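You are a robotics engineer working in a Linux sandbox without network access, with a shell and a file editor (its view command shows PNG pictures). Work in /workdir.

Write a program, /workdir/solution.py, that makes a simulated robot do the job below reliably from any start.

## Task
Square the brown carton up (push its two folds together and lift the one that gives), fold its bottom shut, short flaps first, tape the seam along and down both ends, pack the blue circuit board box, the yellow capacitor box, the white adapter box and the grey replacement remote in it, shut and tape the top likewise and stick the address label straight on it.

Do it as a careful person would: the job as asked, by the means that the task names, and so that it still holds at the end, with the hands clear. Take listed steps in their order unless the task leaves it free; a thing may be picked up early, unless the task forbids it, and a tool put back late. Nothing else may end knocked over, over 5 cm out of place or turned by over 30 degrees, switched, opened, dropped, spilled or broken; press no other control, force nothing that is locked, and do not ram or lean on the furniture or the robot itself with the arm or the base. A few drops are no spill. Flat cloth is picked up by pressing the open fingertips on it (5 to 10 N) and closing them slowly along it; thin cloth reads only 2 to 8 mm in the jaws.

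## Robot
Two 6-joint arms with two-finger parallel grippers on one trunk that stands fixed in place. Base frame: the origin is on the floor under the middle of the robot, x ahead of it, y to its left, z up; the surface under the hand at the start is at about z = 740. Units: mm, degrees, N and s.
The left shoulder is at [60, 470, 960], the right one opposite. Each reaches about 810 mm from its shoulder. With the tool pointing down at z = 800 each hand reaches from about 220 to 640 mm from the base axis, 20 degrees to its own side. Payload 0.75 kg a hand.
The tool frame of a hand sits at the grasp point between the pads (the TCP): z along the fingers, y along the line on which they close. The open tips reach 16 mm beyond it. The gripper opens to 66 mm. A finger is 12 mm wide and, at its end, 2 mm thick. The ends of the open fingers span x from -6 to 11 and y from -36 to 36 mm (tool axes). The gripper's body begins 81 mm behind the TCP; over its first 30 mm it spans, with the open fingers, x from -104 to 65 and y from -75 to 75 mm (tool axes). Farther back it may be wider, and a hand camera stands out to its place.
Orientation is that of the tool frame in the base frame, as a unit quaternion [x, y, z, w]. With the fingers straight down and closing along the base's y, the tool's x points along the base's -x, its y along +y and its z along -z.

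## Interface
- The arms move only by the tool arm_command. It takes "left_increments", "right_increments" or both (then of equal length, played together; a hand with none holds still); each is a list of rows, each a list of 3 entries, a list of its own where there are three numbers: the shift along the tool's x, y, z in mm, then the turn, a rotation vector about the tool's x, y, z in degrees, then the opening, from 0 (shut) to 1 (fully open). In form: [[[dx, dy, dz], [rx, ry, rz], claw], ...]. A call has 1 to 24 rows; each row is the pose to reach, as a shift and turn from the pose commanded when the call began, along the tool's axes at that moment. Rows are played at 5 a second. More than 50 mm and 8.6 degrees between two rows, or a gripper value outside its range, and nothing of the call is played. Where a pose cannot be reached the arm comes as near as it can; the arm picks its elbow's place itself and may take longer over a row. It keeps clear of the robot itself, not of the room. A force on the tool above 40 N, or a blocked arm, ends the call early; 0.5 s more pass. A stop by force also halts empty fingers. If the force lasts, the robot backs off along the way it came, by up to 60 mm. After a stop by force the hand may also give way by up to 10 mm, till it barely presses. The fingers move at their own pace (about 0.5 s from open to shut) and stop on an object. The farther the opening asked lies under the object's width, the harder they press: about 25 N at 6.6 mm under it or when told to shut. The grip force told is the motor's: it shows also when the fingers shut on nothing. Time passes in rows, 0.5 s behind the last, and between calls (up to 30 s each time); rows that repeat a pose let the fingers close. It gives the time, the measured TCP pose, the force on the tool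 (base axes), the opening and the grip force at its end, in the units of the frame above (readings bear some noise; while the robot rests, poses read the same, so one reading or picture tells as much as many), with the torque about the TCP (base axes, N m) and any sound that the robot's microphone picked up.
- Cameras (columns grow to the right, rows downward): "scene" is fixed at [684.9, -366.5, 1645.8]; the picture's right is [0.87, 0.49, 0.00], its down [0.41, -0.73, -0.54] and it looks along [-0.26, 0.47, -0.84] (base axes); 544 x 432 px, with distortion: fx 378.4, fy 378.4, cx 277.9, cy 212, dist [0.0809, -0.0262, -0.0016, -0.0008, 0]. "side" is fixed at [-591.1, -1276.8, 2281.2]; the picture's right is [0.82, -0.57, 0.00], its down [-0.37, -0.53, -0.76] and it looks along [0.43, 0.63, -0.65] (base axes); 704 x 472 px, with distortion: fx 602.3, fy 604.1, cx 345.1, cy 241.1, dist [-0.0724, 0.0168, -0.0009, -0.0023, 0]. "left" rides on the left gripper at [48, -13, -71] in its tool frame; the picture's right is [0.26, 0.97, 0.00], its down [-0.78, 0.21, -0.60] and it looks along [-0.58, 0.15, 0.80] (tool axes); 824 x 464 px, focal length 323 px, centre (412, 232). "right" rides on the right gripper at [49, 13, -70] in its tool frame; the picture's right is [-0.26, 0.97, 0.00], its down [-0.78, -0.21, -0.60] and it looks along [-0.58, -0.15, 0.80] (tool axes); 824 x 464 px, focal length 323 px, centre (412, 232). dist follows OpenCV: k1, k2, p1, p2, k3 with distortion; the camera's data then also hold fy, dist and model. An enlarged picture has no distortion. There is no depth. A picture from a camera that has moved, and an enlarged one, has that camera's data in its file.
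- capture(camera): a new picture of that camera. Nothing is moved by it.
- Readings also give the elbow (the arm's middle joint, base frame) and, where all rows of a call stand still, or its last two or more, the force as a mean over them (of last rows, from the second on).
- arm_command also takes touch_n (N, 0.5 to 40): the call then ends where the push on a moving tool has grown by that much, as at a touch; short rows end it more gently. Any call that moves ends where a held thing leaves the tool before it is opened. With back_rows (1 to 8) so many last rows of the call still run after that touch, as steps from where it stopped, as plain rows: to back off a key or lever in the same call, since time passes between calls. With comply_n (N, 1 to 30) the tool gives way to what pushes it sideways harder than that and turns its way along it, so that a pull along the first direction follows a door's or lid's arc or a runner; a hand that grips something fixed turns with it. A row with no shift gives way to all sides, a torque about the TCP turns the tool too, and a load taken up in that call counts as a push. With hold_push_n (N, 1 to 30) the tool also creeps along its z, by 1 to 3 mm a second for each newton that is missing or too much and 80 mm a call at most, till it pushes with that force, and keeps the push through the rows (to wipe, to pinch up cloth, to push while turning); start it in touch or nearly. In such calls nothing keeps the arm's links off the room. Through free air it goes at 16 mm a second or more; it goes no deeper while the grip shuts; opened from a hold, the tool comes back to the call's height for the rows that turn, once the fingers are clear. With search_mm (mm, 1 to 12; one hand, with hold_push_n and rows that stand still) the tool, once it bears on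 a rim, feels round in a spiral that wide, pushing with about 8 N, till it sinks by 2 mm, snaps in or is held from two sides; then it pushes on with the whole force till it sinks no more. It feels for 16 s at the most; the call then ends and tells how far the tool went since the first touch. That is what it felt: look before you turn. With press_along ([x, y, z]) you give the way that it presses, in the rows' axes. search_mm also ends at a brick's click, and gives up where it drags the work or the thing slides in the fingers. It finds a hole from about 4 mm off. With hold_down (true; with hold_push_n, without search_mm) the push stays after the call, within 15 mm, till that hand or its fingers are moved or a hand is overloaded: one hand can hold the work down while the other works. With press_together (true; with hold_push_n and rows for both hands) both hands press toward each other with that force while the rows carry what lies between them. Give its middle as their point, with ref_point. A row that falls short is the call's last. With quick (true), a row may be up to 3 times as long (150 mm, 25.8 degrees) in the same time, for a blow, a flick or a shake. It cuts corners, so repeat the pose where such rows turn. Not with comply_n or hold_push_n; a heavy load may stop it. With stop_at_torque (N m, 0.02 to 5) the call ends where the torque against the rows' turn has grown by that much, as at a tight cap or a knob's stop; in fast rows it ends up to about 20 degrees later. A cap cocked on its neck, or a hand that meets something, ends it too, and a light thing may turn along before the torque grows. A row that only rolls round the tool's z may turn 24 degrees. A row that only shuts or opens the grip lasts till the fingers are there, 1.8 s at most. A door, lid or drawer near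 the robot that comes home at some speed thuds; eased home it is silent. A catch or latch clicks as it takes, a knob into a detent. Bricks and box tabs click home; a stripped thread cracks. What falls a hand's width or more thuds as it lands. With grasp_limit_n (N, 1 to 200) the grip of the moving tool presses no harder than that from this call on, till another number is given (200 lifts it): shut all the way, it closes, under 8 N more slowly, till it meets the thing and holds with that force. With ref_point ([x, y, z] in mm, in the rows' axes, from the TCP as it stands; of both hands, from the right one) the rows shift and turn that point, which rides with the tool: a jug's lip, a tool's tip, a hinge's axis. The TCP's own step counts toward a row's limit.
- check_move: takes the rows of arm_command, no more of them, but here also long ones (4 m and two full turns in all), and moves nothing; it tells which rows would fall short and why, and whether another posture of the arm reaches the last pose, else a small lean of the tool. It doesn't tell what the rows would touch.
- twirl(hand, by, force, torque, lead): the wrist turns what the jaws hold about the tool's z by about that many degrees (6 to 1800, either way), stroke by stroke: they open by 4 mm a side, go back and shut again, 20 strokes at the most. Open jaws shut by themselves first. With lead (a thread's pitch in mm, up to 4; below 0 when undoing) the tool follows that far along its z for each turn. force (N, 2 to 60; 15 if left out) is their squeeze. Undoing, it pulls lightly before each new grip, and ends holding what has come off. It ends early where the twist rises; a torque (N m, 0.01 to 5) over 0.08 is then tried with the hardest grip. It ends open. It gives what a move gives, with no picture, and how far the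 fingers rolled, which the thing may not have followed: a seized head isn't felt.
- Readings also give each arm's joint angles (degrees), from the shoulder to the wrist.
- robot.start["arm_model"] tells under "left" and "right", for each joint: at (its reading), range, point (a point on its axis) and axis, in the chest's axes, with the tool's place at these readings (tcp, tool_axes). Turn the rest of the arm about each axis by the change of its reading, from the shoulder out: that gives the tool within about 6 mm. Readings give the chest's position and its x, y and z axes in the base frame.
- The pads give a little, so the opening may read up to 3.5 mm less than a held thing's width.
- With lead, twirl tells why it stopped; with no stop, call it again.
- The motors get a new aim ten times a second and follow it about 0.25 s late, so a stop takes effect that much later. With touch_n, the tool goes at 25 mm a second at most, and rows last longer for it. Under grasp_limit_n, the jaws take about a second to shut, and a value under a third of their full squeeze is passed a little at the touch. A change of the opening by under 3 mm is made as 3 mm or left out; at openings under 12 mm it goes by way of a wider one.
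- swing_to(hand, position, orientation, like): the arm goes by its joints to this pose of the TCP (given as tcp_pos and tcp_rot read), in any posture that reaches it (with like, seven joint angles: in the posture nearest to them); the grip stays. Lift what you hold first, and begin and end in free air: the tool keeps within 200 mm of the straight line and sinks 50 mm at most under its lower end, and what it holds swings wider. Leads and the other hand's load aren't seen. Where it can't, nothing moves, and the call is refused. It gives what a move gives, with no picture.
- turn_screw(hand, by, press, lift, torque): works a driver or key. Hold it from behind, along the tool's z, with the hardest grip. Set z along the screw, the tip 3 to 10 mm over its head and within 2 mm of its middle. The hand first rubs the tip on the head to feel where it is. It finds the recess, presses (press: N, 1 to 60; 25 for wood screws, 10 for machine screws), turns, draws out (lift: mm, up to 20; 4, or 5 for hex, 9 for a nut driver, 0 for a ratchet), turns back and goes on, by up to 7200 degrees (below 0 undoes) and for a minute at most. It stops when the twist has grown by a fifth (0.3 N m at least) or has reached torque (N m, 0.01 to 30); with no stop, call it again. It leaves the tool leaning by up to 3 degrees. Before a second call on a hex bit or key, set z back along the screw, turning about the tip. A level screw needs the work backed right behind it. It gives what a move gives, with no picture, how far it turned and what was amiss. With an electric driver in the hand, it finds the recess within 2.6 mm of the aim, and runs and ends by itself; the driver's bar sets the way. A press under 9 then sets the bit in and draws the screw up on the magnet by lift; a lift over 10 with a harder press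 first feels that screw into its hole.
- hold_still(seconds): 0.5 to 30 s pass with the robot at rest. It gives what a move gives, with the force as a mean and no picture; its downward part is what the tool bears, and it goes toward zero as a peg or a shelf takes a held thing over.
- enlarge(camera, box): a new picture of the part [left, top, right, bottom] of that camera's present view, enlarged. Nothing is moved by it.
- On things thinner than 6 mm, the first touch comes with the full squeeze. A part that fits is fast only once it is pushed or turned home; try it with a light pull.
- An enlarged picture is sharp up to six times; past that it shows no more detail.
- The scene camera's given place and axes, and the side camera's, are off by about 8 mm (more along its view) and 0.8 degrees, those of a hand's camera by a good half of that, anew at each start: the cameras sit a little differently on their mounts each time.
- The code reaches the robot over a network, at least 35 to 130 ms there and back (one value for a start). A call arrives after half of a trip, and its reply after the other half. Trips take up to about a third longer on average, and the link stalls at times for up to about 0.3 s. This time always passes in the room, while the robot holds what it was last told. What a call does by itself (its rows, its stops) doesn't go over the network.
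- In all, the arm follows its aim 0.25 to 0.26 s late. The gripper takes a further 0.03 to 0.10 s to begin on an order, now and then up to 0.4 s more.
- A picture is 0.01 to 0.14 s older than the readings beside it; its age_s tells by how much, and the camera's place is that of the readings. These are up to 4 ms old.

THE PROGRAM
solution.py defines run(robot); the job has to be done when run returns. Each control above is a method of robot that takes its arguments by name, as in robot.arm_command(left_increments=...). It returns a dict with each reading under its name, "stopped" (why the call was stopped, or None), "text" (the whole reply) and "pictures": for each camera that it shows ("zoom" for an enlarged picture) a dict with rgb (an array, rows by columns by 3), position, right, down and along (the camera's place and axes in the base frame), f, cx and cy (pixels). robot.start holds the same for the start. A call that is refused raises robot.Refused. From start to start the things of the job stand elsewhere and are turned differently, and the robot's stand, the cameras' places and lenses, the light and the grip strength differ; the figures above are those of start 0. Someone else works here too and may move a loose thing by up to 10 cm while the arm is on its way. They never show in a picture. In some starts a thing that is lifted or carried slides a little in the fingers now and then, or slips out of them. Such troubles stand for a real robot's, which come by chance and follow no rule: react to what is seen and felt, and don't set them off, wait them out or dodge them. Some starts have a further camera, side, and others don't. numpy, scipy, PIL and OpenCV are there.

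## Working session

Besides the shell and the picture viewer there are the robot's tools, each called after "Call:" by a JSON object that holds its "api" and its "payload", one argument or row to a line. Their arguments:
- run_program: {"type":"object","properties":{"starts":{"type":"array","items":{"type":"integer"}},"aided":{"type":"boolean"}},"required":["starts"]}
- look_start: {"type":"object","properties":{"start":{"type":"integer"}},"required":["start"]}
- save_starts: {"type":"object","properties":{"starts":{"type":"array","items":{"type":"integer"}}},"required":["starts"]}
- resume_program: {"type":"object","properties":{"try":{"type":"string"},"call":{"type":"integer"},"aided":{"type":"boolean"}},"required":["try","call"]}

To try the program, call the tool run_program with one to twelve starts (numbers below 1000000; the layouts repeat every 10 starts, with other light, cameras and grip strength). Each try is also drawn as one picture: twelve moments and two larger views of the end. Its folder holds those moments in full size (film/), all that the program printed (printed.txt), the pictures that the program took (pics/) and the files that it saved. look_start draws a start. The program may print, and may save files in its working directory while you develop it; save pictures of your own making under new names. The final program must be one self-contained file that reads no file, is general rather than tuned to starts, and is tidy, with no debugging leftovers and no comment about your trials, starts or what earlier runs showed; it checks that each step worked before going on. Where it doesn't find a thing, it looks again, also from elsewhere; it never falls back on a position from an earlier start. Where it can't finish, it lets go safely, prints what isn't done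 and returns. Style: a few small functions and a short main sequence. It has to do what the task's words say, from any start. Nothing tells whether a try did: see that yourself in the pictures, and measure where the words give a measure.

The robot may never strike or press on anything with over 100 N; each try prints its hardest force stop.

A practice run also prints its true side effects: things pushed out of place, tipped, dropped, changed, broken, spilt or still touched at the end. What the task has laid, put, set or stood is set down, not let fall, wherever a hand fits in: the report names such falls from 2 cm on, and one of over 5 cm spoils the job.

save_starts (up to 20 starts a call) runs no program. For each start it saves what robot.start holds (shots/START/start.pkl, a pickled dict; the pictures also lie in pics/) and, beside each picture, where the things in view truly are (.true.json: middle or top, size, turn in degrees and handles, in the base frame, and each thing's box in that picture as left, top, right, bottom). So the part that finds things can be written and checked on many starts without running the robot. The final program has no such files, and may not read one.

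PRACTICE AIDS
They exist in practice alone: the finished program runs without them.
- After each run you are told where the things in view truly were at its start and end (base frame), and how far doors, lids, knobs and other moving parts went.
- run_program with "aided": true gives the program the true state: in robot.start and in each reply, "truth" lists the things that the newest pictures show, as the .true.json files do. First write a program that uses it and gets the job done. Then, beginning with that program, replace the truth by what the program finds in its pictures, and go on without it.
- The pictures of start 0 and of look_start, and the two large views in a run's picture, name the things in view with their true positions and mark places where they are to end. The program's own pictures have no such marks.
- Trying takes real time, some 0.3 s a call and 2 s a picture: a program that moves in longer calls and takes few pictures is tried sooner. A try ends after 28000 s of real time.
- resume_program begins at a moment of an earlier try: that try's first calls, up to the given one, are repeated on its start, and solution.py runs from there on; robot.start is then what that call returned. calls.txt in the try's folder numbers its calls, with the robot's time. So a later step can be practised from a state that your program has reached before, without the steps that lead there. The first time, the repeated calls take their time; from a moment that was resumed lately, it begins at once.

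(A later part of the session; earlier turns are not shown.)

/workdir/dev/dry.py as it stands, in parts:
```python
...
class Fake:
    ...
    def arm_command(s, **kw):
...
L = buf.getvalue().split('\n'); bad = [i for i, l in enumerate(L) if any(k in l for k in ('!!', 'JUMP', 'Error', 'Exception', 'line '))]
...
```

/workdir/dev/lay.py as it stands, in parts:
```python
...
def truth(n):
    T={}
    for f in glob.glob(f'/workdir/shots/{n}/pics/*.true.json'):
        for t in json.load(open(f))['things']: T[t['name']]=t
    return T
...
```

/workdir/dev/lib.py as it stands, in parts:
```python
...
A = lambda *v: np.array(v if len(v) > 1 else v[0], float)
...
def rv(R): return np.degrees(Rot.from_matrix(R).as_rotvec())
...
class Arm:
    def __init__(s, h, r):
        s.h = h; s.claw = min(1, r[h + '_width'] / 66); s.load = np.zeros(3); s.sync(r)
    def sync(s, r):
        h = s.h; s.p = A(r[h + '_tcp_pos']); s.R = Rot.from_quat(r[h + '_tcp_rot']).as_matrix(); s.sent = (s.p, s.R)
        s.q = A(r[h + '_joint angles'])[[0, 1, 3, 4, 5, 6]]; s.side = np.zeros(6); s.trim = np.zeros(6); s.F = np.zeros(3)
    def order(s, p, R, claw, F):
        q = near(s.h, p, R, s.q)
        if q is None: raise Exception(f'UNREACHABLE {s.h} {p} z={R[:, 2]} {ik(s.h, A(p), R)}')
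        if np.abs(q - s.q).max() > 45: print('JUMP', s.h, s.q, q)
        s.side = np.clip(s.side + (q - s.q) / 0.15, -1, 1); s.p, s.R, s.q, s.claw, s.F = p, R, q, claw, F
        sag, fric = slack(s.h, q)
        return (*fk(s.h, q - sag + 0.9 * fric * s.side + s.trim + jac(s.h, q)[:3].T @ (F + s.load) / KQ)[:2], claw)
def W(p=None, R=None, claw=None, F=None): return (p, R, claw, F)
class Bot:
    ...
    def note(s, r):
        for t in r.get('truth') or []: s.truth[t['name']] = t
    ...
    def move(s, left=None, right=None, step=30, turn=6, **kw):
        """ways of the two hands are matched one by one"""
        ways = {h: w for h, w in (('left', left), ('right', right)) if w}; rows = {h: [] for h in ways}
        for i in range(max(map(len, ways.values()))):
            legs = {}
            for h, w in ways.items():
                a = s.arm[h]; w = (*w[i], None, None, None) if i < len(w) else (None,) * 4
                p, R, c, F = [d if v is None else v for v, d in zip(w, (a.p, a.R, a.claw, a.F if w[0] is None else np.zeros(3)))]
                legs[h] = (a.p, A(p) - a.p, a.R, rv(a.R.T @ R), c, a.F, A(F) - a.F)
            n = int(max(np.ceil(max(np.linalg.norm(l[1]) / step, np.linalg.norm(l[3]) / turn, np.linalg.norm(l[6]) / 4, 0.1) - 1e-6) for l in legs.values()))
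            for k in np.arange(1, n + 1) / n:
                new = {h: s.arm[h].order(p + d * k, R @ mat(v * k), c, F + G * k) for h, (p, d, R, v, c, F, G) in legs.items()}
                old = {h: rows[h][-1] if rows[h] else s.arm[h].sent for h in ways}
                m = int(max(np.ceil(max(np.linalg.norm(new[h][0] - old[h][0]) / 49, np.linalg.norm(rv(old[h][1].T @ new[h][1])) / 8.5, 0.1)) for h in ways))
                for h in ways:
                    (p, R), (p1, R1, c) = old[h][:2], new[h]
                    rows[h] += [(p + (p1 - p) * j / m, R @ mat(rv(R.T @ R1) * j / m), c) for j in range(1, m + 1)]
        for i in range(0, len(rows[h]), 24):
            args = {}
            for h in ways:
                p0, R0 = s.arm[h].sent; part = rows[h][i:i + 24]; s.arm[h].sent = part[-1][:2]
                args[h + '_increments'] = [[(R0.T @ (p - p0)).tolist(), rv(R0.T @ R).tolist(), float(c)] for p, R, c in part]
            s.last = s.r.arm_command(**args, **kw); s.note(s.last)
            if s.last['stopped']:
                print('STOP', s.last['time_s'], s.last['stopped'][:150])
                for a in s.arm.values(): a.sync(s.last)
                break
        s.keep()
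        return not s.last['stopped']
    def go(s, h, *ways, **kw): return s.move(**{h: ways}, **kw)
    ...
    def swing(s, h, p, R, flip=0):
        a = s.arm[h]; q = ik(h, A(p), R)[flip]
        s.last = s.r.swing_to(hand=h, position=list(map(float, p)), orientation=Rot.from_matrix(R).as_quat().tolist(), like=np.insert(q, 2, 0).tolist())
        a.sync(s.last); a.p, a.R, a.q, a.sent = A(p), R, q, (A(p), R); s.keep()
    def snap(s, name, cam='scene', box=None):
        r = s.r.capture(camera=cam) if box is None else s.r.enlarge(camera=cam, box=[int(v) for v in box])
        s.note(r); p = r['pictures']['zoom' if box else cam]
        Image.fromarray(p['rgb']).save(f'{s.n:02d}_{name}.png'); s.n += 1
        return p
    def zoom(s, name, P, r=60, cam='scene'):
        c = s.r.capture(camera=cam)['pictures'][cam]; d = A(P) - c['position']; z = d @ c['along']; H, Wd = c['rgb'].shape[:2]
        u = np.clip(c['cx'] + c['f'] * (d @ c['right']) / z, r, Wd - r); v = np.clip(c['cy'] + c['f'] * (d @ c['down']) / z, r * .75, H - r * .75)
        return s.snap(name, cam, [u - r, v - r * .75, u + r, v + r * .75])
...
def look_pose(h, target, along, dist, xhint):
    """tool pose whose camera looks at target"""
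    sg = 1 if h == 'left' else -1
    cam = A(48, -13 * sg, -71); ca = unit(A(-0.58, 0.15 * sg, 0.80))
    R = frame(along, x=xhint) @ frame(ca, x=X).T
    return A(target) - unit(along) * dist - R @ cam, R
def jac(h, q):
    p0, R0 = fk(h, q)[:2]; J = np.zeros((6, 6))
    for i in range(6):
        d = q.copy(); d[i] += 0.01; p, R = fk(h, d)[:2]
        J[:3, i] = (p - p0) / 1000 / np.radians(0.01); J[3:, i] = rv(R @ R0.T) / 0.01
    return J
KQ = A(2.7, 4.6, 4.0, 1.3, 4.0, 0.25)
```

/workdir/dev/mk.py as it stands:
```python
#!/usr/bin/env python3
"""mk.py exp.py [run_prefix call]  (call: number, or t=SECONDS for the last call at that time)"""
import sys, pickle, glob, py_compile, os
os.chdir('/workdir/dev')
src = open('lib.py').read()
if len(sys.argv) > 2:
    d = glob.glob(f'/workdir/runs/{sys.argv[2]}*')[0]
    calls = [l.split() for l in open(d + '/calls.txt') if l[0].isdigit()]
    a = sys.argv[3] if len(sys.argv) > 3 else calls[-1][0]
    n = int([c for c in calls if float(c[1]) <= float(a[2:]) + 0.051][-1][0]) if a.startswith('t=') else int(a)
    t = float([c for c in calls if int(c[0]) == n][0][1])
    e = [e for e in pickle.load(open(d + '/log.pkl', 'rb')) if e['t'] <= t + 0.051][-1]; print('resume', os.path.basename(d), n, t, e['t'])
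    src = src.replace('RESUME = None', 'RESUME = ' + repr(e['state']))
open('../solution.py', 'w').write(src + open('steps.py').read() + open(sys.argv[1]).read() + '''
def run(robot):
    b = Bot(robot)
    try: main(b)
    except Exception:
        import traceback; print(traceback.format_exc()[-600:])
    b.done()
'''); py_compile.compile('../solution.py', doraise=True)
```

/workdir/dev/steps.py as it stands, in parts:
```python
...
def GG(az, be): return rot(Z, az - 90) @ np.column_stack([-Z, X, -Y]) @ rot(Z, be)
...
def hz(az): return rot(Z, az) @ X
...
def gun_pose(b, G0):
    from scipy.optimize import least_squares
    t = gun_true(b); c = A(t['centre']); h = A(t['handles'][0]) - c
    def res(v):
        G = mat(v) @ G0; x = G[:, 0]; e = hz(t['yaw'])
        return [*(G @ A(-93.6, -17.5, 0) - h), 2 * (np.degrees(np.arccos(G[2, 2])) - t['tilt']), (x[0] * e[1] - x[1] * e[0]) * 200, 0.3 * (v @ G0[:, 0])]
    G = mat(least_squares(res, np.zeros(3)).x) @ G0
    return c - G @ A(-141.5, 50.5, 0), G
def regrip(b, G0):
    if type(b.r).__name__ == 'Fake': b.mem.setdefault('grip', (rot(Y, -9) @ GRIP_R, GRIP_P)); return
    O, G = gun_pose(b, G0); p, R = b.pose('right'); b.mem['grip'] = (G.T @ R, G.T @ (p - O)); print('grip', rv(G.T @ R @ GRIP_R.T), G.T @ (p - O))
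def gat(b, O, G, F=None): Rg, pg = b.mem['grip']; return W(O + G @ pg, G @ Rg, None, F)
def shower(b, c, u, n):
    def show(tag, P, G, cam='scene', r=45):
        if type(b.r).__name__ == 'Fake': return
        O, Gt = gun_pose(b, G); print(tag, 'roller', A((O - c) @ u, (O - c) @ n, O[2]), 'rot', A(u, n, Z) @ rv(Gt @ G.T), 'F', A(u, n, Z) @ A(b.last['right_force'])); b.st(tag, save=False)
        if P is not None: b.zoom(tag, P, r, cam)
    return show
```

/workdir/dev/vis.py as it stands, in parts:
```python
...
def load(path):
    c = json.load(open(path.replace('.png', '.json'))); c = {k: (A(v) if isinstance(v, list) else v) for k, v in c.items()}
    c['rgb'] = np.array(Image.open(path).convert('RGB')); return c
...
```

View /workdir/start0/pics/000_scene.png

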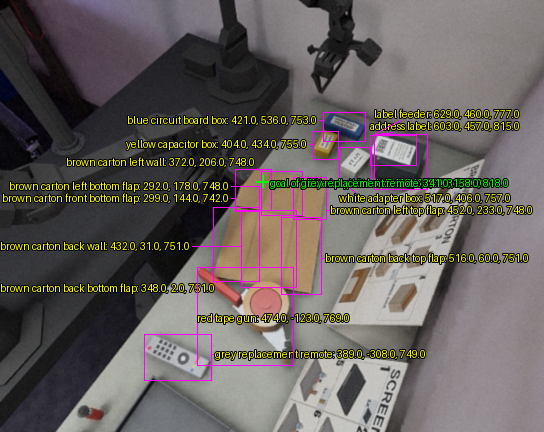

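```bash
cd /workdir; ls runs | tail -20; ls runs/037_start3; cat runs/037_start3/printed.txt; cat dev/zm.py dev/crop.py dev/vis.py; cat dev/lay.py
```

```text
018_start3
019_start3
020_start3
021_start3
022_start3
023_start3
024_start3
025_start3
026_start3
027_start3
028_start3
029_start3
030_start3
031_start3
032_start3
033_start3
034_start3
035_start3
036_start3
037_start3
00_edge.png
01_down.png
02_b45.png
03_b35.png
04_b25.png
05_pull.png
06_away.png
07_all.png
calls.txt
film
film.png
log.pkl
pics
printed.txt
solution.py
grip [-2.1 -7.7  3.3] [-205.7   36.2   -8.4]
off roller [-42.4  -5.8 930.6] rot [ 1.9 -0.4  1.5] F [-0.5 10.8  7.7]
off C[383, -120, 866] y-25 t90 bbf=90 btf=2 bw=92 fbf=90 lbf=90 ltf=-0 lw=88 rbf=90
mid roller [ 21.4 -10.2 931.3] rot [ 2.9 -2.6  0.8] F [-2.5 -1.7  5.4]
mid C[382, -122, 866] y-25 t90 bbf=90 btf=1 bw=92 fbf=90 lbf=90 ltf=-0 lw=88 rbf=90
hold 412.9 l p=[461.3 -10.9 933.7] e=[-2.2 -1.5 -0.6] r=[ 0.  -0.1 -0. ] F=[ 3. -3. 18.] w=0.0
edge roller [104.6 -13.  932.1] rot [ 4.9 -2.7  0.3] F [ -6.9 -11.6  -2.2]
edge C[382, -122, 866] y-25 t90 bbf=90 bw=92 fbf=90 lbf=90 lw=88 rbf=90 rtf=0 rw=88
down roller [ 91.7 -15.6 932.4] rot [ 10.8 -10.7   0.8] F [ 4.9  5.6 15.7]
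down C[380, -126, 866] y-25 t90 bbf=90 bw=92 fbf=90 lbf=90 lw=88 rbf=90 rtf=0 rw=88
b45 roller [ 81.7 -19.1 931.8] rot [ 11.3 -10.2   4.9] F [ 6.8  8.5 14.9]
b45 C[379, -128, 866] y-25 t90 bbf=90 bw=92 fbf=90 lbf=90 lw=88 rbf=90 rtf=0 rw=88
b35 roller [ 78.3 -17.4 931.1] rot [  9.  -10.5   7.1] F [ 3.9  6.1 16.6]
b35 C[380, -128, 866] y-25 t90 bbf=90 bw=92 fbf=90 lbf=90 lw=88 rbf=90 rtf=0 rw=88
b25 roller [ 76. -12. 931.] rot [  5.1 -10.6   7.5] F [ 2.6  6.3 19.9]
b25 C[382, -123, 866] y-25 t90 bbf=90 bw=92 fbf=90 lbf=90 lw=88 rbf=90 rtf=0 rw=88
pull roller [ 75.3 -17.4 931.7] rot [ 11.6 -15.   15.6] F [ 0.8  3.1 27.2]
pull C[379, -129, 866] y-25 t90 bbf=90 bw=92 fbf=90 lbf=91 lw=88 rbf=91 rtf=0 rw=88
away roller [200.4 -37.5 859. ] rot [ 8.  -3.4 -1.5] F [ -7.2 -11.7  -8.5]
away C[373, -143, 863] y-25 t90 bbf=90 btf=-16 bw=92 fbf=90 lbf=90 lw=88 rbf=90 rw=88
import sys, glob
from PIL import Image, ImageDraw
# zm.py run cols width pattern...   (hand pictures are turned upright when flag r given as first pattern)
d = glob.glob(f'/workdir/runs/{sys.argv[1]}*')[0]; cols, w = int(sys.argv[2]), int(sys.argv[3]); pats = sys.argv[4:]; r = pats[0] == 'r'
fs = sorted(set(sum([glob.glob(f'{d}/{p}') for p in pats[r:]], [])))
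ims = [Image.open(f).convert('RGB') for f in fs]; ims = [im.rotate(180 * r).resize((w, im.height * w // im.width), Image.LANCZOS) for im in ims]
rows = [ims[i:i + cols] for i in range(0, len(ims), cols)]; M = Image.new('RGB', (w * min(cols, len(ims)), sum(max(i.height for i in r) for r in rows))); D = ImageDraw.Draw(M); y = 0; k = 0
for row in rows:
    for j, im in enumerate(row): M.paste(im, (j * w, y)); D.text((j * w + 3, y + 3), fs[k].split('/')[-1], fill=(255, 255, 0)); k += 1
    y += max(i.height for i in row)
if fs: M.save('/tmp/m.png')
import sys, glob
from PIL import Image, ImageDraw
# crop.py run cols width l t r b pattern...
d = glob.glob(f'/workdir/runs/{sys.argv[1]}*')[0]; cols, w, *box = map(int, sys.argv[2:8])
fs = sorted(set(sum([glob.glob(f'{d}/{p}') for p in sys.argv[8:]], []))); h = w * (box[3] - box[1]) // (box[2] - box[0])
M = Image.new('RGB', (w * min(cols, len(fs)), h * -(-len(fs) // cols))); D = ImageDraw.Draw(M)
for i, f in enumerate(fs):
    M.paste(Image.open(f).convert('RGB').crop(box).resize((w, h), Image.LANCZOS), (i % cols * w, i // cols * h)); D.text((i % cols * w + 3, i // cols * h + 3), f.split('/')[-1], fill=(255, 255, 0))
if fs: M.save('/tmp/m.png')
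exec(open('/workdir/dev/lib.py').read())
def load(path):
    c = json.load(open(path.replace('.png', '.json'))); c = {k: (A(v) if isinstance(v, list) else v) for k, v in c.items()}
    c['rgb'] = np.array(Image.open(path).convert('RGB')); return c
def project(c, P):
    d = np.asarray(P, float) - c['position']; z = d @ c['along']; x = d @ c['right'] / z; y = d @ c['down'] / z
    if c.get('dist') is not None:
        k1, k2, p1, p2, k3 = c['dist']; r = x * x + y * y; s = 1 + k1 * r + k2 * r * r + k3 * r**3
        x, y = x * s + 2 * p1 * x * y + p2 * (r + 2 * x * x), y * s + p1 * (r + 2 * y * y) + 2 * p2 * x * y
    return np.stack([c['cx'] + c['f'] * x, c['cy'] + c.get('fy', c['f']) * y], -1)
def ray(c, u, v): return unit(c['along'] + c['right'] * (u - c['cx']) / c['f'] + c['down'] * (v - c['cy']) / c.get('fy', c['f']))
def hit(c, u, v, z): d = ray(c, u, v); return c['position'] + d * (z - c['position'][2]) / d[2]
def plan(c, x0, x1, y0, y1, z, s=2):
    xs, ys = np.meshgrid(np.arange(x0, x1, 1 / s), np.arange(y1, y0, -1 / s))
    uv = project(c, np.stack([xs, ys, xs * 0 + z], -1)).astype(np.float32)
    return cv2.remap(c['rgb'], uv[..., 0], uv[..., 1], cv2.INTER_LINEAR)
exec(open('/workdir/dev/lib.py').read())
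import glob
def truth(n):
    T={}
    for f in glob.glob(f'/workdir/shots/{n}/pics/*.true.json'):
        for t in json.load(open(f))['things']: T[t['name']]=t
    return T
def rect(img,c,l,w,yaw,col):
    u=rot(Z,yaw)@X; v=np.cross(Z,u); P=[A(c)+u*l/2*a+v*w/2*b for a,b in ((1,1),(1,-1),(-1,-1),(-1,1))]
    cv2.polylines(img,[np.int32([[(620-p[1])*.25,(760-p[0])*.25] for p in P])],True,col,1)
if __name__=='__main__':
  ims=[]
  for n in range(10):
    T={**truth(n+10),**truth(n)}; t=T.get('brown carton'); im=np.zeros((150,256,3),np.uint8)
    if not t:
        t=dict(T['brown carton inside']); u=rot(Z,t['yaw']+180)@X; t['centre']=A(t['top'])+np.cross(u,Z)*45
    c=A(t['centre']); u=rot(Z,t['yaw']+180)@X; v=np.cross(u,Z)
    rect(im,c-u*75,370,251,t['yaw'],(255,180,80))
    for k,col in (('blue circuit board box',(80,80,255)),('yellow capacitor box',(255,255,0)),('white adapter box',(255,255,255)),('grey replacement remote',(150,150,150)),('red tape gun',(255,0,0)),('label feeder',(0,255,0))):
        if k in T: rect(im,T[k]['centre'],*T[k]['size'][:2],T[k]['yaw'],col)
    cv2.line(im,(0,142),(256,142),(90,90,90)); cv2.putText(im,str(n),(2,12),0,.4,(255,255,255)); ims.append(im)
    f=c-u*260-v*15; f[2]=756; w=f-tilt(u,6)[:,2]*200
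    print(n,c[:2],t['yaw'],'rfold',f[:2],'reach',round(np.linalg.norm(w-SH['right'])),'gun',T.get('red tape gun',{}).get('centre'),T.get('red tape gun',{}).get('yaw'))
  Image.fromarray(np.vstack([np.hstack(ims[:5]),np.hstack(ims[5:])])).save('/tmp/m.png')
```

```bash
cd /workdir/dev; python3 zm.py 037 4 400 '0*.png'; tail -30 ../runs/037_start3/calls.txt | cut -c1-150; python3 -c "
import json,glob
for f in sorted(glob.glob('/workdir/shots/3/pics/*scene*.true.json')):
    d=json.load(open(f)); print(d.keys())
    for t in d['things']: print(t)
"
```

```text
271 432.1 s arm_command
272 432.2 s capture
273 432.2 s capture
274 432.3 s capture
275 432.4 s capture
276 432.4 s capture
277 432.5 s enlarge
278 434.2 s arm_command
279 434.3 s capture
280 434.4 s capture
281 434.4 s capture
282 434.5 s capture
283 434.6 s capture
284 434.7 s enlarge
285 436.8 s arm_command
286 436.9 s capture
287 436.9 s capture
288 437.0 s capture
289 437.1 s capture
290 437.1 s capture
291 437.2 s enlarge
292 441.2 s arm_command
293 441.2 s capture
294 441.3 s capture
295 441.4 s capture
296 441.4 s capture
297 441.5 s capture
298 441.6 s enlarge
299 441.9 s capture
300 441.9 s enlarge
dict_keys(['time_s', 'things'])
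{'name': 'brown carton', 'centre': [421.0, 206.0, 742.0], 'size': [220.0, 101.0, 4.0], 'yaw': -83.0, 'tilt': 0, 'foot_top_z': [740.0, 743.0]}
{'name': 'blue circuit board box', 'centre': [353.0, 543.0, 753.0], 'size': [125.0, 55.0, 26.0], 'yaw': 30.0, 'tilt': 0, 'foot_top_z': [740.0, 766.0], 'box': [275, 98, 312, 120]}
{'name': 'brown carton inside', 'top': [376.0, 201.0, 818.0], 'size': [208.0, 138.0], 'yaw': -83.0}
{'name': 'yellow capacitor box', 'centre': [340.0, 414.0, 755.0], 'size': [85.0, 50.0, 30.0], 'yaw': -103.0, 'tilt': 0, 'foot_top_z': [740.0, 770.0], 'box': [268, 120, 293, 147]}
{'name': 'white adapter box', 'centre': [496.0, 416.0, 757.0], 'size': [90.0, 52.0, 34.0], 'yaw': -49.0, 'tilt': 0, 'foot_top_z': [740.0, 774.0], 'box': [313, 126, 341, 155]}
{'name': 'grey replacement remote', 'centre': [451.0, -303.0, 749.0], 'size': [150.0, 42.0, 19.0], 'yaw': -15.0, 'tilt': 0, 'foot_top_z': [740.0, 759.0], 'box': [221, 334, 284, 384]}
{'name': 'address label', 'centre': [614.0, 496.0, 815.0], 'size': [76.0, 114.0, 0.0], 'yaw': -73.0, 'tilt': 0, 'foot_top_z': [814.0, 816.0], 'box': [349, 107, 389, 125]}
{'name': 'brown carton back bottom flap', 'centre': [350.0, 47.0, 751.0], 'handles': [[325.0, 8.0, 751.0]], 'moves': 'turns', 'axis': [0.12, -0.99, 0.0], 'pivot': [388.0, 52.0, 751.0], 'now': 0.0, 'shut_open': [90.0, 0.0], 'box': [233, 192, 272, 259]}
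{'name': 'brown carton back wall', 'centre': [438.0, 58.0, 751.0], 'moves': 'turns', 'axis': [-0.99, -0.12, 0.0], 'pivot': [451.0, -52.0, 749.0], 'now': 178.0, 'shut_open': [90.0, 0.0], 'box': [260, 194, 306, 264]}
{'name': 'brown carton right wall', 'centre': [442.0, 23.0, 744.0], 'moves': 'turns', 'axis': [-0.99, -0.12, 0.0], 'pivot': [434.0, 97.0, 743.0], 'now': 2.0, 'shut_open': [90.0, 0.0], 'box': [264, 260, 297, 264]}
{'name': 'brown carton front bottom flap', 'centre': [332.0, 196.0, 742.0], 'handles': [[299.0, 228.0, 742.0]], 'moves': 'turns', 'axis': [-0.12, 0.99, 0.0], 'pivot': [370.0, 201.0, 742.0], 'now': 0.0, 'shut_open': [90.0, 0.0], 'box': [248, 181, 272, 195]}
{'name': 'brown carton left bottom flap', 'centre': [332.0, 231.0, 748.0], 'handles': [[305.0, 204.0, 749.0]], 'moves': 'turns', 'axis': [0.12, -0.99, 0.03], 'pivot': [370.0, 236.0, 748.0], 'now': 0.0, 'shut_open': [90.0, 0.0], 'box': [248, 157, 279, 194]}
{'name': 'red tape gun', 'centre': [466.0, -152.0, 769.0], 'size': [307.0, 125.0, 58.0], 'yaw': 0.0, 'tilt': 0, 'foot_top_z': [740.0, 798.0], 'handles': [[373.0, -170.0, 769.0]], 'box': [213, 270, 335, 337]}
{'name': 'brown carton back top flap', 'centre': [526.0, 68.0, 751.0], 'handles': [[556.0, 71.0, 751.0]], 'moves': 'turns', 'axis': [-0.12, 0.99, 0.0], 'pivot': [489.0, 64.0, 751.0], 'now': 0.0, 'shut_open': [90.0, 0.0], 'box': [299, 198, 331, 266]}
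{'name': 'brown carton left wall', 'centre': [417.0, 241.0, 748.0], 'moves': 'turns', 'axis': [-0.99, -0.12, 0.0], 'pivot': [425.0, 167.0, 749.0], 'now': 2.0, 'shut_open': [90.0, 0.0], 'box': [273, 159, 309, 197]}
{'name': 'brown carton front top flap', 'centre': [509.0, 217.0, 742.0], 'handles': [[538.0, 220.0, 742.0]], 'moves': 'turns', 'axis': [0.12, -0.99, 0.0], 'pivot': [471.0, 212.0, 742.0], 'now': 0.0, 'shut_open': [90.0, 0.0], 'box': [306, 164, 333, 200]}
```

View /tmp/m.png

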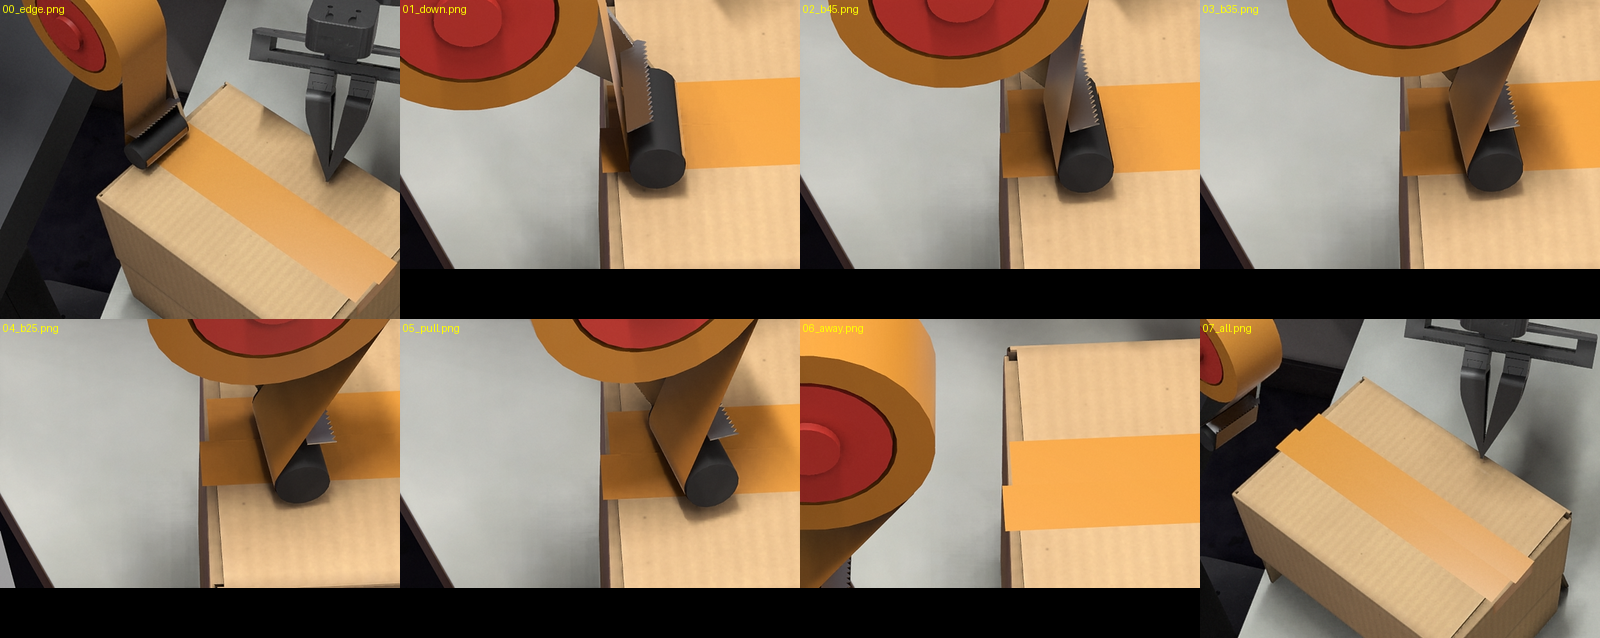

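```bash
cd /workdir/dev; python3 zm.py 037 2 800 '00*.png' '07*.png'; ls ../runs/036*/ ; cat ../runs/036*/printed.txt
```

```text
00_near.png
01_press.png
02_top.png
03_along.png
calls.txt
film
film.png
log.pkl
pics
printed.txt
solution.py
u C[383, -121, 866] y-25 t90 bbf=90 bw=92 fbf=88 ftf=0 lbf=90 ltf=-0 lw=88 rbf=90
grip [-0.4 -8.9  2.9] [-198.9   31.9   -8.6]
grip [-2.4 -8.8  3. ] [-202.1   32.9   -8.7]
near roller [-130.2   -0.1  883.3] rot [-0.1  0.8  2.2] F [-5.1  9.7 -1.3] []
near C[383, -121, 866] y-25 t90 bbf=90 bw=92 fbf=88 ftf=0 lbf=90 ltf=-0 lw=88 rbf=90
press roller [-123.9    2.4  878.4] rot [ 0.2 -1.   0.7] F [-12.2  17.3   2.5] []
press C[383, -121, 866] y-25 t90 bbf=90 bw=92 fbf=88 ftf=0 lbf=90 ltf=-0 lw=88 rbf=90
top roller [-118.2    2.   924.5] rot [ 0.9 -0.4  1.9] F [-8.1 16.2  4.7] []
top C[383, -121, 866] y-25 t90 bbf=90 bw=92 fbf=89 ftf=0 lbf=90 ltf=-0 lw=88 rbf=90
along roller [-41.5  -5.3 930.4] rot [1.9 0.2 0.5] F [-1.  14.4  5.8] []
along C[383, -121, 866] y-25 t90 bbf=90 bw=92 fbf=90 ftf=0 lbf=90 ltf=-0 lw=88 rbf=90
```

View /tmp/m.png

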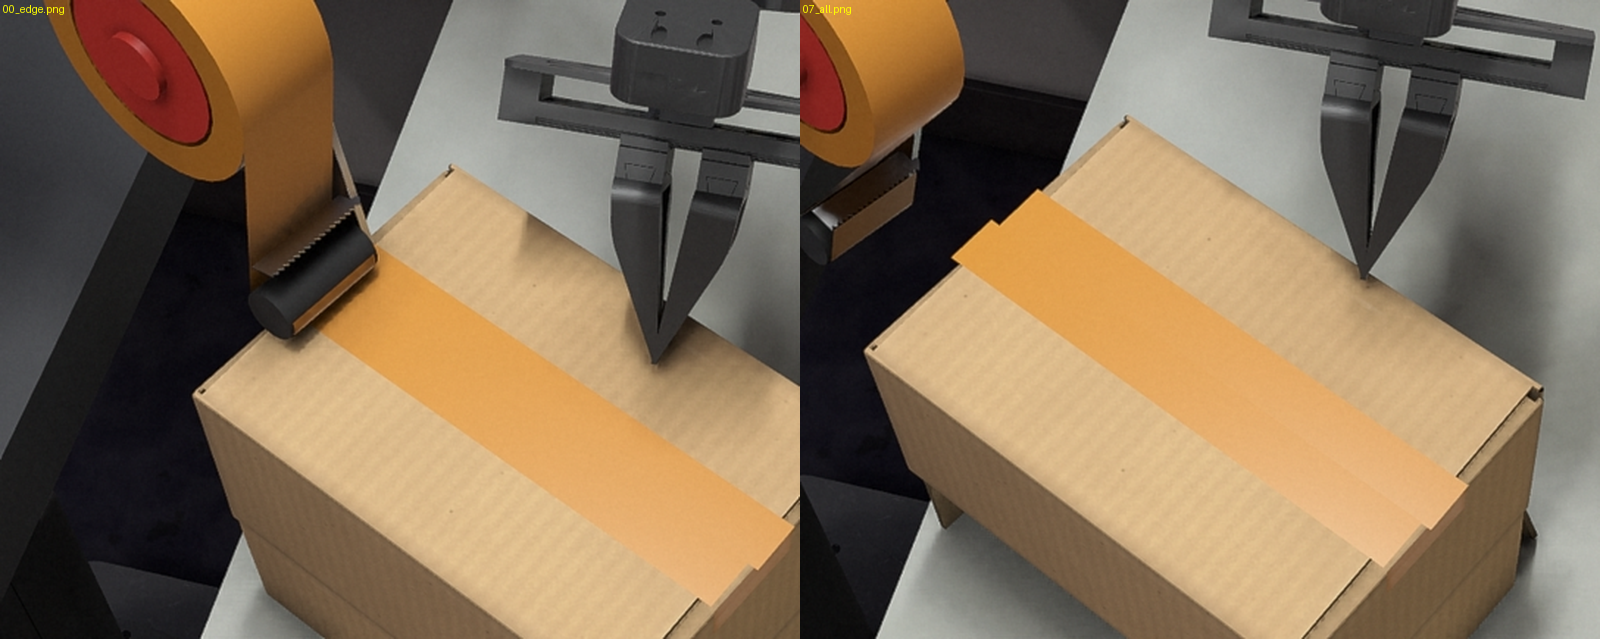

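```bash
cd /workdir/dev; python3 - <<'E'
s=open('lib.py').read()
s=s.replace("s.load = np.zeros(3); s.sync(r)","s.load = np.zeros(3); s.point = np.zeros(3); s.sync(r)")
s=s.replace("jac(s.h, q)[:3].T @ (F + s.load) / KQ)","jac(s.h, q).T @ np.r_[F + s.load, np.cross(R @ s.point, F) / 1000] / KQ)")
s=s.replace("s.last = s.r.arm_command(**args, **kw); s.note(s.last)","s.last = s.r.arm_command(**args, **kw); s.note(s.last)\n            for k in s.last:\n                if 'sound' in k and s.last[k]: print('SOUND', s.last['time_s'], s.last[k])")
open('lib.py','w').write(s)
E
cat > e9.py <<'E'
def main(b):
    c, u = A(415, -53, 0), hz(155); n = np.cross(u, Z); az = 65; show = shower(b, c, u, n); P = lambda s, z: c + u * s + Z * z
    if type(b.r).__name__ == 'Fake': regrip(b, 0)
    G = GG(az, 55); regrip(b, G); Rg, pg = b.mem['grip']; b.R.point = -Rg.T @ pg; print([k for k in b.last])
    G = GG(az, 62); b.go('right', gat(b, P(118, 934), G, -Z * 3 + u * 3), gat(b, P(138, 930), G, u * 3), step=4); show('past', P(110, 890), G, 'side', 40)
    b.go('right', gat(b, P(136, 912), G), gat(b, P(125, 910), G, -u * 4), step=4); show('in', P(110, 890), G, 'side', 40)
    b.go('right', gat(b, P(125, 862), G, -u * 4), step=4); show('down', P(110, 890), G, 'side', 40); b.snap('l', 'left')
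    for be in (48, 38):
        G = GG(az, be); off = max(12, 25 * np.cos(np.radians(be)) - 11 * np.sin(np.radians(be)))
        b.go('right', gat(b, P(113 + off, 862), G, -u * 3), turn=2); show(f'b{be}', P(110, 890), G, 'side', 40); print(b.last['text'][-200:])
    for d in (15, 35, 70):
        b.go('right', gat(b, P(113 + off + d, 862), G), step=4); show(f'away{d}', P(110, 890), G, 'side', 40)
    b.go('right', gat(b, P(200, 960), GG(az, 35)), gat(b, P(100, 1000) - n * 150, GG(az, 25))); b.zoom('end', P(110, 890), 40, 'side')
E
grep -n "enlarge" ../runs/037*/calls.txt | head -2; ./mk.py e9.py 037 $(grep enlarge ../runs/037*/calls.txt | head -1 | cut -d' ' -f1); ./dry.py
```

```text
189:189 381.6 s enlarge
192:192 382.3 s enlarge

dry done 14 calls 32.4 sTraceback (most recent call last):
  File "/workdir/dev/./mk.py", line 12, in <module>
    e = [e for e in pickle.load(open(d + '/log.pkl', 'rb')) if e['t'] <= t + 0.051][-1]; print('resume', os.path.basename(d), n, t, e['t'])
        ~~~~~~~~~~~~~~~~~~~~~~~~~~~~~~~~~~~~~~~~~~~~~~~~~~~~~~~~~~~~~~~~~~~~~~~~~~~^^^^
IndexError: list index out of range
```

```bash
cd /workdir/dev; grep -n "enlarge" ../runs/037*/calls.txt | head -8; ./mk.py e9.py 037 $(awk '$2>413 && /enlarge/' ../runs/037*/calls.txt | head -1 | cut -d' ' -f1); ./dry.py
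```

```text
189:189 381.6 s enlarge
192:192 382.3 s enlarge
209:209 385.4 s enlarge
217:217 388.6 s enlarge
224:224 393.5 s enlarge
231:231 399.5 s enlarge
255:255 420.5 s enlarge
263:263 427.6 s enlarge
resume 037_start3 255 420.5 420.0
  !! call 9 right to [ 215.8 -124.9 1218.6] reach 605 j5min 85 margin 16 q [ 82. -10.  79. -32.  85.   3.]
dry done 9 calls 20.6 s
```

```bash
cd /workdir/dev; sed -i 's/gat(b, P(200, 960), GG(az, 35)), gat(b, P(100, 1000) - n \* 150, GG(az, 25))/gat(b, P(200, 900) - n * 150, GG(az, 35))/' e9.py; ./mk.py e9.py 037 255; ./dry.py
```

```text
resume 037_start3 255 420.5 420.0

dry done 9 calls 19.6 s
```

Call:
{"api": "resume_program", "payload": {
  "try": "037_start3",
  "call": 255,
  "aided": true
}}

```text
start 3: the program ran to its end; ended at 446 s after 63 calls; force stops 0; side effects: so carton back bottom is still touched; so gun is still touched; picture: runs/038_start3/film.png
truly, at the start (base frame, mm): brown carton middle [421.0, 206.0, 742.0], turned -83.0 degrees; blue circuit board box middle [353.0, 543.0, 753.0], turned 30.0 degrees; brown carton inside top [376.0, 201.0, 818.0], turned -83.0 degrees; yellow capacitor box middle [340.0, 414.0, 755.0], turned -103.0 degrees; white adapter box middle [496.0, 416.0, 757.0], turned -49.0 degrees; grey replacement remote middle [451.0, -303.0, 749.0], turned -15.0 degrees; address label middle [614.0, 496.0, 815.0], turned -73.0 degrees; brown carton back bottom flap middle [350.0, 47.0, 751.0], turned to 0.0 degrees (shut 90.0, open 0.0); brown carton back wall middle [438.0, 58.0, 751.0], turned to 178.0 degrees (shut 90.0, open 0.0); brown carton right wall middle [442.0, 23.0, 744.0], turned to 2.0 degrees (shut 90.0, open 0.0); brown carton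 front bottom flap middle [332.0, 196.0, 742.0], turned to 0.0 degrees (shut 90.0, open 0.0); brown carton left bottom flap middle [332.0, 231.0, 748.0], turned to 0.0 degrees (shut 90.0, open 0.0); red tape gun middle [466.0, -152.0, 769.0], turned 0.0 degrees; brown carton back top flap middle [526.0, 68.0, 751.0], turned to 0.0 degrees (shut 90.0, open 0.0); brown carton left wall middle [417.0, 241.0, 748.0], turned to 2.0 degrees (shut 90.0, open 0.0); brown carton front top flap middle [509.0, 217.0, 742.0], turned to 0.0 degrees (shut 90.0, open 0.0)
truly, at the end (base frame, mm): brown carton middle [382.0, -122.0, 866.0], turned -25.0 degrees; blue circuit board box middle [353.0, 543.0, 753.0], turned 30.0 degrees; brown carton inside top [414.0, -52.0, 911.0], turned -25.0 degrees; yellow capacitor box middle [340.0, 414.0, 755.0], turned -103.0 degrees; white adapter box middle [496.0, 416.0, 757.0], turned -49.0 degrees; grey replacement remote middle [451.0, -303.0, 749.0], turned -15.0 degrees; address label middle [614.0, 496.0, 815.0], turned -73.0 degrees; brown carton back bottom flap middle [434.0, -19.0, 917.0], turned to 90.3 degrees (shut 90.0, open 0.0); brown carton back wall middle [450.0, 16.0, 866.0], turned to 91.8 degrees (shut 90.0, open 0.0); brown carton right bottom flap middle [483.0, -83.0, 913.0], turned to 90.0 degrees (shut 90.0, open 0.0); red tape gun middle [125.0, -89.0, 1043.0], turned -27.0 degrees; brown carton front bottom flap middle [398.0, -88.0, 917.0], turned to 89.6 degrees (shut 90.0, open 0.0); brown carton left bottom flap middle [348.0, -24.0, 913.0], turned to 90.1 degrees (shut 90.0, open 0.0); brown carton right wall middle [518.0, -100.0, 866.0], turned to 88.2 degrees (shut 90.0, open 0.0); brown carton left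 wall middle [314.0, -7.0, 866.0], turned to 88.2 degrees (shut 90.0, open 0.0); brown carton right top flap middle [518.0, -100.0, 781.0], turned to 0.0 degrees (shut 90.0, open 0.0)
truly, parts that move: brown carton back bottom flap turns from 90 (shut) to 0 (open) degrees: 0 at the start, 0 to 90.4 on the way, 90.3 at the end; brown carton back wall turns from 90 (shut) to 0 (open) degrees: 178 at the start, 91.8 to 178 on the way, 91.8 at the end; brown carton right wall turns from 90 (shut) to 0 (open) degrees: 2 at the start, 2 to 88.2 on the way, 88.2 at the end; brown carton front bottom flap turns from 90 (shut) to 0 (open) degrees: 0 at the start, 0 to 89.9 on the way, 89.6 at the end; brown carton left bottom flap turns from 90 (shut) to 0 (open) degrees: 0 at the start, 0 to 90.3 on the way, 90.1 at the end; brown carton back top flap turns from 90 (shut) to 0 (open) degrees: 0 at the start, 0 to 0 on the way, 0 at the end; brown carton left wall turns from 90 (shut) to 0 (open) degrees: 2 at the start, 2 to 88.2 on the way, 88.2 at the end; brown carton front top flap turns from 90 (shut) to 0 (open) degrees: 0 at the start, -0.1 to 1.1 on the way, 1.1 at the end
grip [ 0.1 -5.4  0.8] [-210.    41.5   -7.2]
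['stopped', 'text', 'time_s', 'left_tcp_pos', 'left_tcp_rot', 'left_force', 'left_ft_torque', 'left_width', 'left_gripper_force', 'left_joint angles', 'left_elbow', 'right_tcp_pos', 'right_tcp_rot', 'right_force', 'right_ft_torque', 'right_width', 'right_gripper_force', 'right_joint angles', 'right_elbow', 'chest position', 'chest axes', '3.91 times; it has an f, cx and cy of its own', 'truth', 'pictures', 'arm_model']
past roller [159.9  -4.  920. ] rot [-0.   6.7 -0. ] F [ -9.  -11.3  -7.4]
past C[382, -122, 866] y-25 t90 bbf=90 bw=92 fbf=90 lbf=90 lw=88 rbf=90 rtf=0 rw=88
in roller [127.8  -4.8 896.1] rot [ 1.   5.9 -1.2] F [ 9.6 14.3 -4.2]
in C[382, -122, 866] y-25 t90 bbf=90 bw=92 fbf=90 lbf=90 lw=88 rbf=90 rtf=0 rw=88
down roller [126.1  -7.2 852.8] rot [ 0.9  6.2 -1.3] F [ 1.4  1.2 -0.2]
down C[382, -122, 866] y-25 t90 bbf=90 bw=92 fbf=90 lbf=90 lw=88 rbf=90 rtf=0 rw=88
b48 roller [132.7  -7.5 853.6] rot [ 1.   5.5 -0.9] F [ 6.5 11.8 -3.6]
b48 C[382, -122, 866] y-25 t90 bbf=90 bw=92 fbf=90 lbf=90 lw=88 rbf=90 rtf=0 rw=88
elbow: [49.0, -272.0, 1193.0]
right joints allow a turn about the tool's z of: [150.0, -200.0]
chest position: [-0.4, 0.1, 959.8]
chest axes: [[1.0, 0.0, 0.0002], [0.0, 1.0, 0.0], [-0.0002, 0.0, 1.0]]
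b38 roller [135.5  -3.2 859.5] rot [ 0.   5.6 -0.9] F [ 6.  12.1 -2.3]
b38 C[382, -122, 866] y-25 t90 bbf=90 bw=92 fbf=90 lbf=90 lw=88 rbf=90 rtf=0 rw=88
elbow: [66.8, -297.9, 1213.0]
right joints allow a turn about the tool's z of: [150.0, -190.0]
chest position: [-0.4, 0.1, 959.8]
chest axes: [[1.0, 0.0, 0.0002], [0.0, 1.0, 0.0], [-0.0002, 0.0, 1.0]]
away15 roller [160.4  -2.6 860.9] rot [-1.   6.6 -1.2] F [-4.4 -9.7 -7.5]
away15 C[382, -122, 866] y-25 t90 bbf=90 bw=92 fbf=90 lbf=90 lw=88 rbf=90 rtf=0 rw=88
away35 roller [180.5  -2.1 861.9] rot [-1.   6.6 -1.2] F [ -6.6 -10.8  -7.4]
away35 C[382, -122, 866] y-25 t90 bbf=90 bw=92 fbf=90 lbf=90 lw=88 rbf=90 rtf=0 rw=88
away70 roller [217.2  -3.1 860.9] rot [0.  6.6 0. ] F [ -6.3 -12.6  -7.9]
away70 C[382, -122, 866] y-25 t90 bbf=90 bw=92 fbf=90 lbf=90 lw=88 rbf=90 rtf=0 rw=88
```

```bash
cd /workdir/dev; python3 zm.py 038 5 330 '0*.png'
```

```text
(no output)
```

View /tmp/m.png

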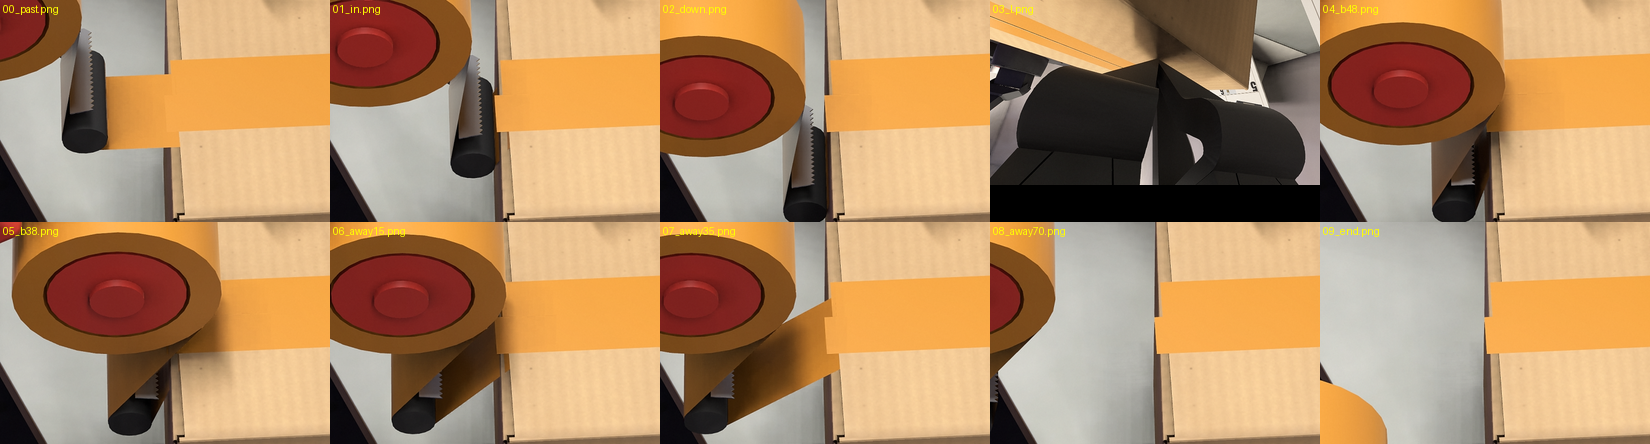

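```bash
cd /workdir/dev; cat > e9.py <<'E'
def main(b):
    c, u = A(415, -53, 0), hz(155); n = np.cross(u, Z); az = 65; P = lambda s, z: c + u * s + Z * z
    def show(tag, G, pic=True):
        if type(b.r).__name__ == 'Fake': return
        O, Gt = gun_pose(b, G); t = b.truth.get('brown carton', {})
        print(tag, A((O - c) @ u, (O - c) @ n, O[2]), 'rot', A(u, n, Z) @ rv(Gt @ G.T), 'F', A(u, n, Z) @ A(b.last['right_force']), t.get('centre'), t.get('yaw'), [l for l in b.last['text'].split('\n') if 'ound' in l or 'hear' in l])
        if pic: b.zoom(tag, P(110, 890), 40, 'side')
    if type(b.r).__name__ == 'Fake': regrip(b, 0)
    G = GG(az, 55); regrip(b, G); Rg, pg = b.mem['grip']; b.R.point = -Rg.T @ pg
    b.go('right', gat(b, P(112, 933), G, -Z * 3 + u * 3), gat(b, P(120, 931), G, u * 2), step=4); regrip(b, G); show('past', G)
    b.go('right', gat(b, P(124, 924), G, -u * 3), gat(b, P(124, 915), G, -u * 8), step=3); show('in', G)
    b.go('right', gat(b, P(124, 862), G, -u * 8), step=4); show('down', G)
    for be in (45, 38, 31, 24):
        G = GG(az, be); off = max(12, 25 * np.cos(np.radians(be)) - 11 * np.sin(np.radians(be)))
        b.go('right', gat(b, P(113 + off, 862), G, -u * 6), turn=2); show(f'b{be}', G)
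    for d in (15, 40):
        b.go('right', gat(b, P(113 + off + d, 862), G), step=4); show(f'away{d}', G)
    b.go('right', gat(b, P(200, 900) - n * 170, GG(az, 35)))
    b.go('left', W(b.L.p + Z * 60), W(b.L.p + Z * 100 + n * 150))
    b.swing('left', *look_pose('left', P(113, 880), hz(-50) - Z * 0.7, 260, Z)); b.snap('wall', 'left'); b.zoom('far', P(-113, 880), 50)
E
./mk.py e9.py 037 255; ./dry.py
```

```text
resume 037_start3 255 420.5 420.0

dry done 12 calls 18.8 s
```

Call:
{"api": "resume_program", "payload": {
  "try": "037_start3",
  "call": 255,
  "aided": true
}}

```text
start 3: the program ran to its end; ended at 451 s after 66 calls; force stops 0; side effects: so gun is still touched; picture: runs/039_start3/film.png
truly, at the start (base frame, mm): brown carton middle [421.0, 206.0, 742.0], turned -83.0 degrees; blue circuit board box middle [353.0, 543.0, 753.0], turned 30.0 degrees; brown carton inside top [376.0, 201.0, 818.0], turned -83.0 degrees; yellow capacitor box middle [340.0, 414.0, 755.0], turned -103.0 degrees; white adapter box middle [496.0, 416.0, 757.0], turned -49.0 degrees; grey replacement remote middle [451.0, -303.0, 749.0], turned -15.0 degrees; address label middle [614.0, 496.0, 815.0], turned -73.0 degrees; brown carton back bottom flap middle [350.0, 47.0, 751.0], turned to 0.0 degrees (shut 90.0, open 0.0); brown carton back wall middle [438.0, 58.0, 751.0], turned to 178.0 degrees (shut 90.0, open 0.0); brown carton right wall middle [442.0, 23.0, 744.0], turned to 2.0 degrees (shut 90.0, open 0.0); brown carton front bottom flap middle [332.0, 196.0, 742.0], turned to 0.0 degrees (shut 90.0, open 0.0); brown carton left bottom flap middle [332.0, 231.0, 748.0], turned to 0.0 degrees (shut 90.0, open 0.0); red tape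 gun middle [466.0, -152.0, 769.0], turned 0.0 degrees; brown carton back top flap middle [526.0, 68.0, 751.0], turned to 0.0 degrees (shut 90.0, open 0.0); brown carton left wall middle [417.0, 241.0, 748.0], turned to 2.0 degrees (shut 90.0, open 0.0); brown carton front top flap middle [509.0, 217.0, 742.0], turned to 0.0 degrees (shut 90.0, open 0.0)
truly, at the end (base frame, mm): brown carton middle [382.0, -122.0, 866.0], turned -24.0 degrees; blue circuit board box middle [353.0, 543.0, 753.0], turned 30.0 degrees; brown carton inside top [414.0, -52.0, 911.0], turned -24.0 degrees; yellow capacitor box middle [340.0, 414.0, 755.0], turned -103.0 degrees; white adapter box middle [496.0, 416.0, 757.0], turned -49.0 degrees; grey replacement remote middle [451.0, -303.0, 749.0], turned -15.0 degrees; address label middle [614.0, 496.0, 815.0], turned -73.0 degrees; red tape gun middle [117.0, -114.0, 1048.0], turned -32.0 degrees; brown carton left wall middle [314.0, -6.0, 866.0], turned to 88.2 degrees (shut 90.0, open 0.0); brown carton left bottom flap middle [349.0, -23.0, 913.0], turned to 90.0 degrees (shut 90.0, open 0.0); brown carton left top flap middle [314.0, -6.0, 782.0], turned to -0.0 degrees (shut 90.0, open 0.0); brown carton back bottom flap middle [434.0, -18.0, 917.0], turned to 90.3 degrees (shut 90.0, open 0.0); brown carton front bottom flap middle [398.0, -87.0, 917.0], turned to 90.3 degrees (shut 90.0, open 0.0); brown carton back wall middle [450.0, 16.0, 866.0], turned to 91.8 degrees (shut 90.0, open 0.0); brown carton back top flap middle [450.0, 16.0, 778.0], turned to 0.5 degrees (shut 90.0, open 0.0); brown carton right bottom flap middle [484.0, -82.0, 913.0], turned to 90.0 degrees (shut 90.0, open 0.0)
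truly, parts that move: brown carton back bottom flap turns from 90 (shut) to 0 (open) degrees: 0 at the start, 0 to 90.3 on the way, 90.3 at the end; brown carton back wall turns from 90 (shut) to 0 (open) degrees: 178 at the start, 91.8 to 178 on the way, 91.8 at the end; brown carton right wall turns from 90 (shut) to 0 (open) degrees: 2 at the start, 2 to 88.2 on the way, 88.2 at the end; brown carton front bottom flap turns from 90 (shut) to 0 (open) degrees: 0 at the start, 0 to 90.3 on the way, 90.3 at the end; brown carton left bottom flap turns from 90 (shut) to 0 (open) degrees: 0 at the start, 0 to 90.3 on the way, 90 at the end; brown carton back top flap turns from 90 (shut) to 0 (open) degrees: 0 at the start, 0 to 0.5 on the way, 0.5 at the end; brown carton left wall turns from 90 (shut) to 0 (open) degrees: 2 at the start, 2 to 88.2 on the way, 88.2 at the end; brown carton front top flap turns from 90 (shut) to 0 (open) degrees: 0 at the start, 0 to 1.3 on the way, 1.3 at the end
grip [ 0.1 -5.4  0.8] [-210.    41.5   -7.2]
grip [ 0.9 -5.3  5.2] [-211.3   39.8   -8.1]
past [142.3  -3.1 920.4] rot [-0.   6.5 -0.1] F [-6.5 -9.8 -8.9] [382.0, -122.0, 866.0] -25.0 []
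in [109.   -3.6 929.8] rot [ 1.  -0.8 -1.3] F [-1.3 -2.  -1.6] [382.0, -122.0, 866.0] -25.0 []
down [ 79.5  -1.7 930.8] rot [  3.9 -12.2   1.1] F [ 1.8  1.8 12.5] [382.0, -122.0, 866.0] -25.0 ['heard: rip']
b45 [ 75.9  -0.5 930.8] rot [  1.8 -12.1   1.5] F [ 5.7  6.8 12.1] [382.0, -122.0, 866.0] -25.0 []
b38 [ 73.6   0.4 930. ] rot [  0.8 -11.7   2.2] F [ 5.8  7.9 13.7] [383.0, -120.0, 866.0] -25.0 ['heard: rip']
b31 [ 69.7   1.8 930.9] rot [ -0.2 -12.8   2.2] F [ 3.5  2.6 13.5] [383.0, -119.0, 866.0] -25.0 []
b24 [ 67.7   2.7 930.6] rot [ -0.6 -13.    3.5] F [ 2.6  4.4 15.2] [384.0, -119.0, 866.0] -25.0 []
away15 [ 90.1   4.7 930.4] rot [ -0.5 -12.8   3.9] F [-5.7 -9.1 11.3] [384.0, -119.0, 866.0] -25.0 ['heard: rip']
away40 [183.4  -5.3 875.8] rot [ 0.1  2.8 -2.4] F [-2.7 -6.9 -5.8] [382.0, -123.0, 866.0] -25.0 ['heard: rip']
```

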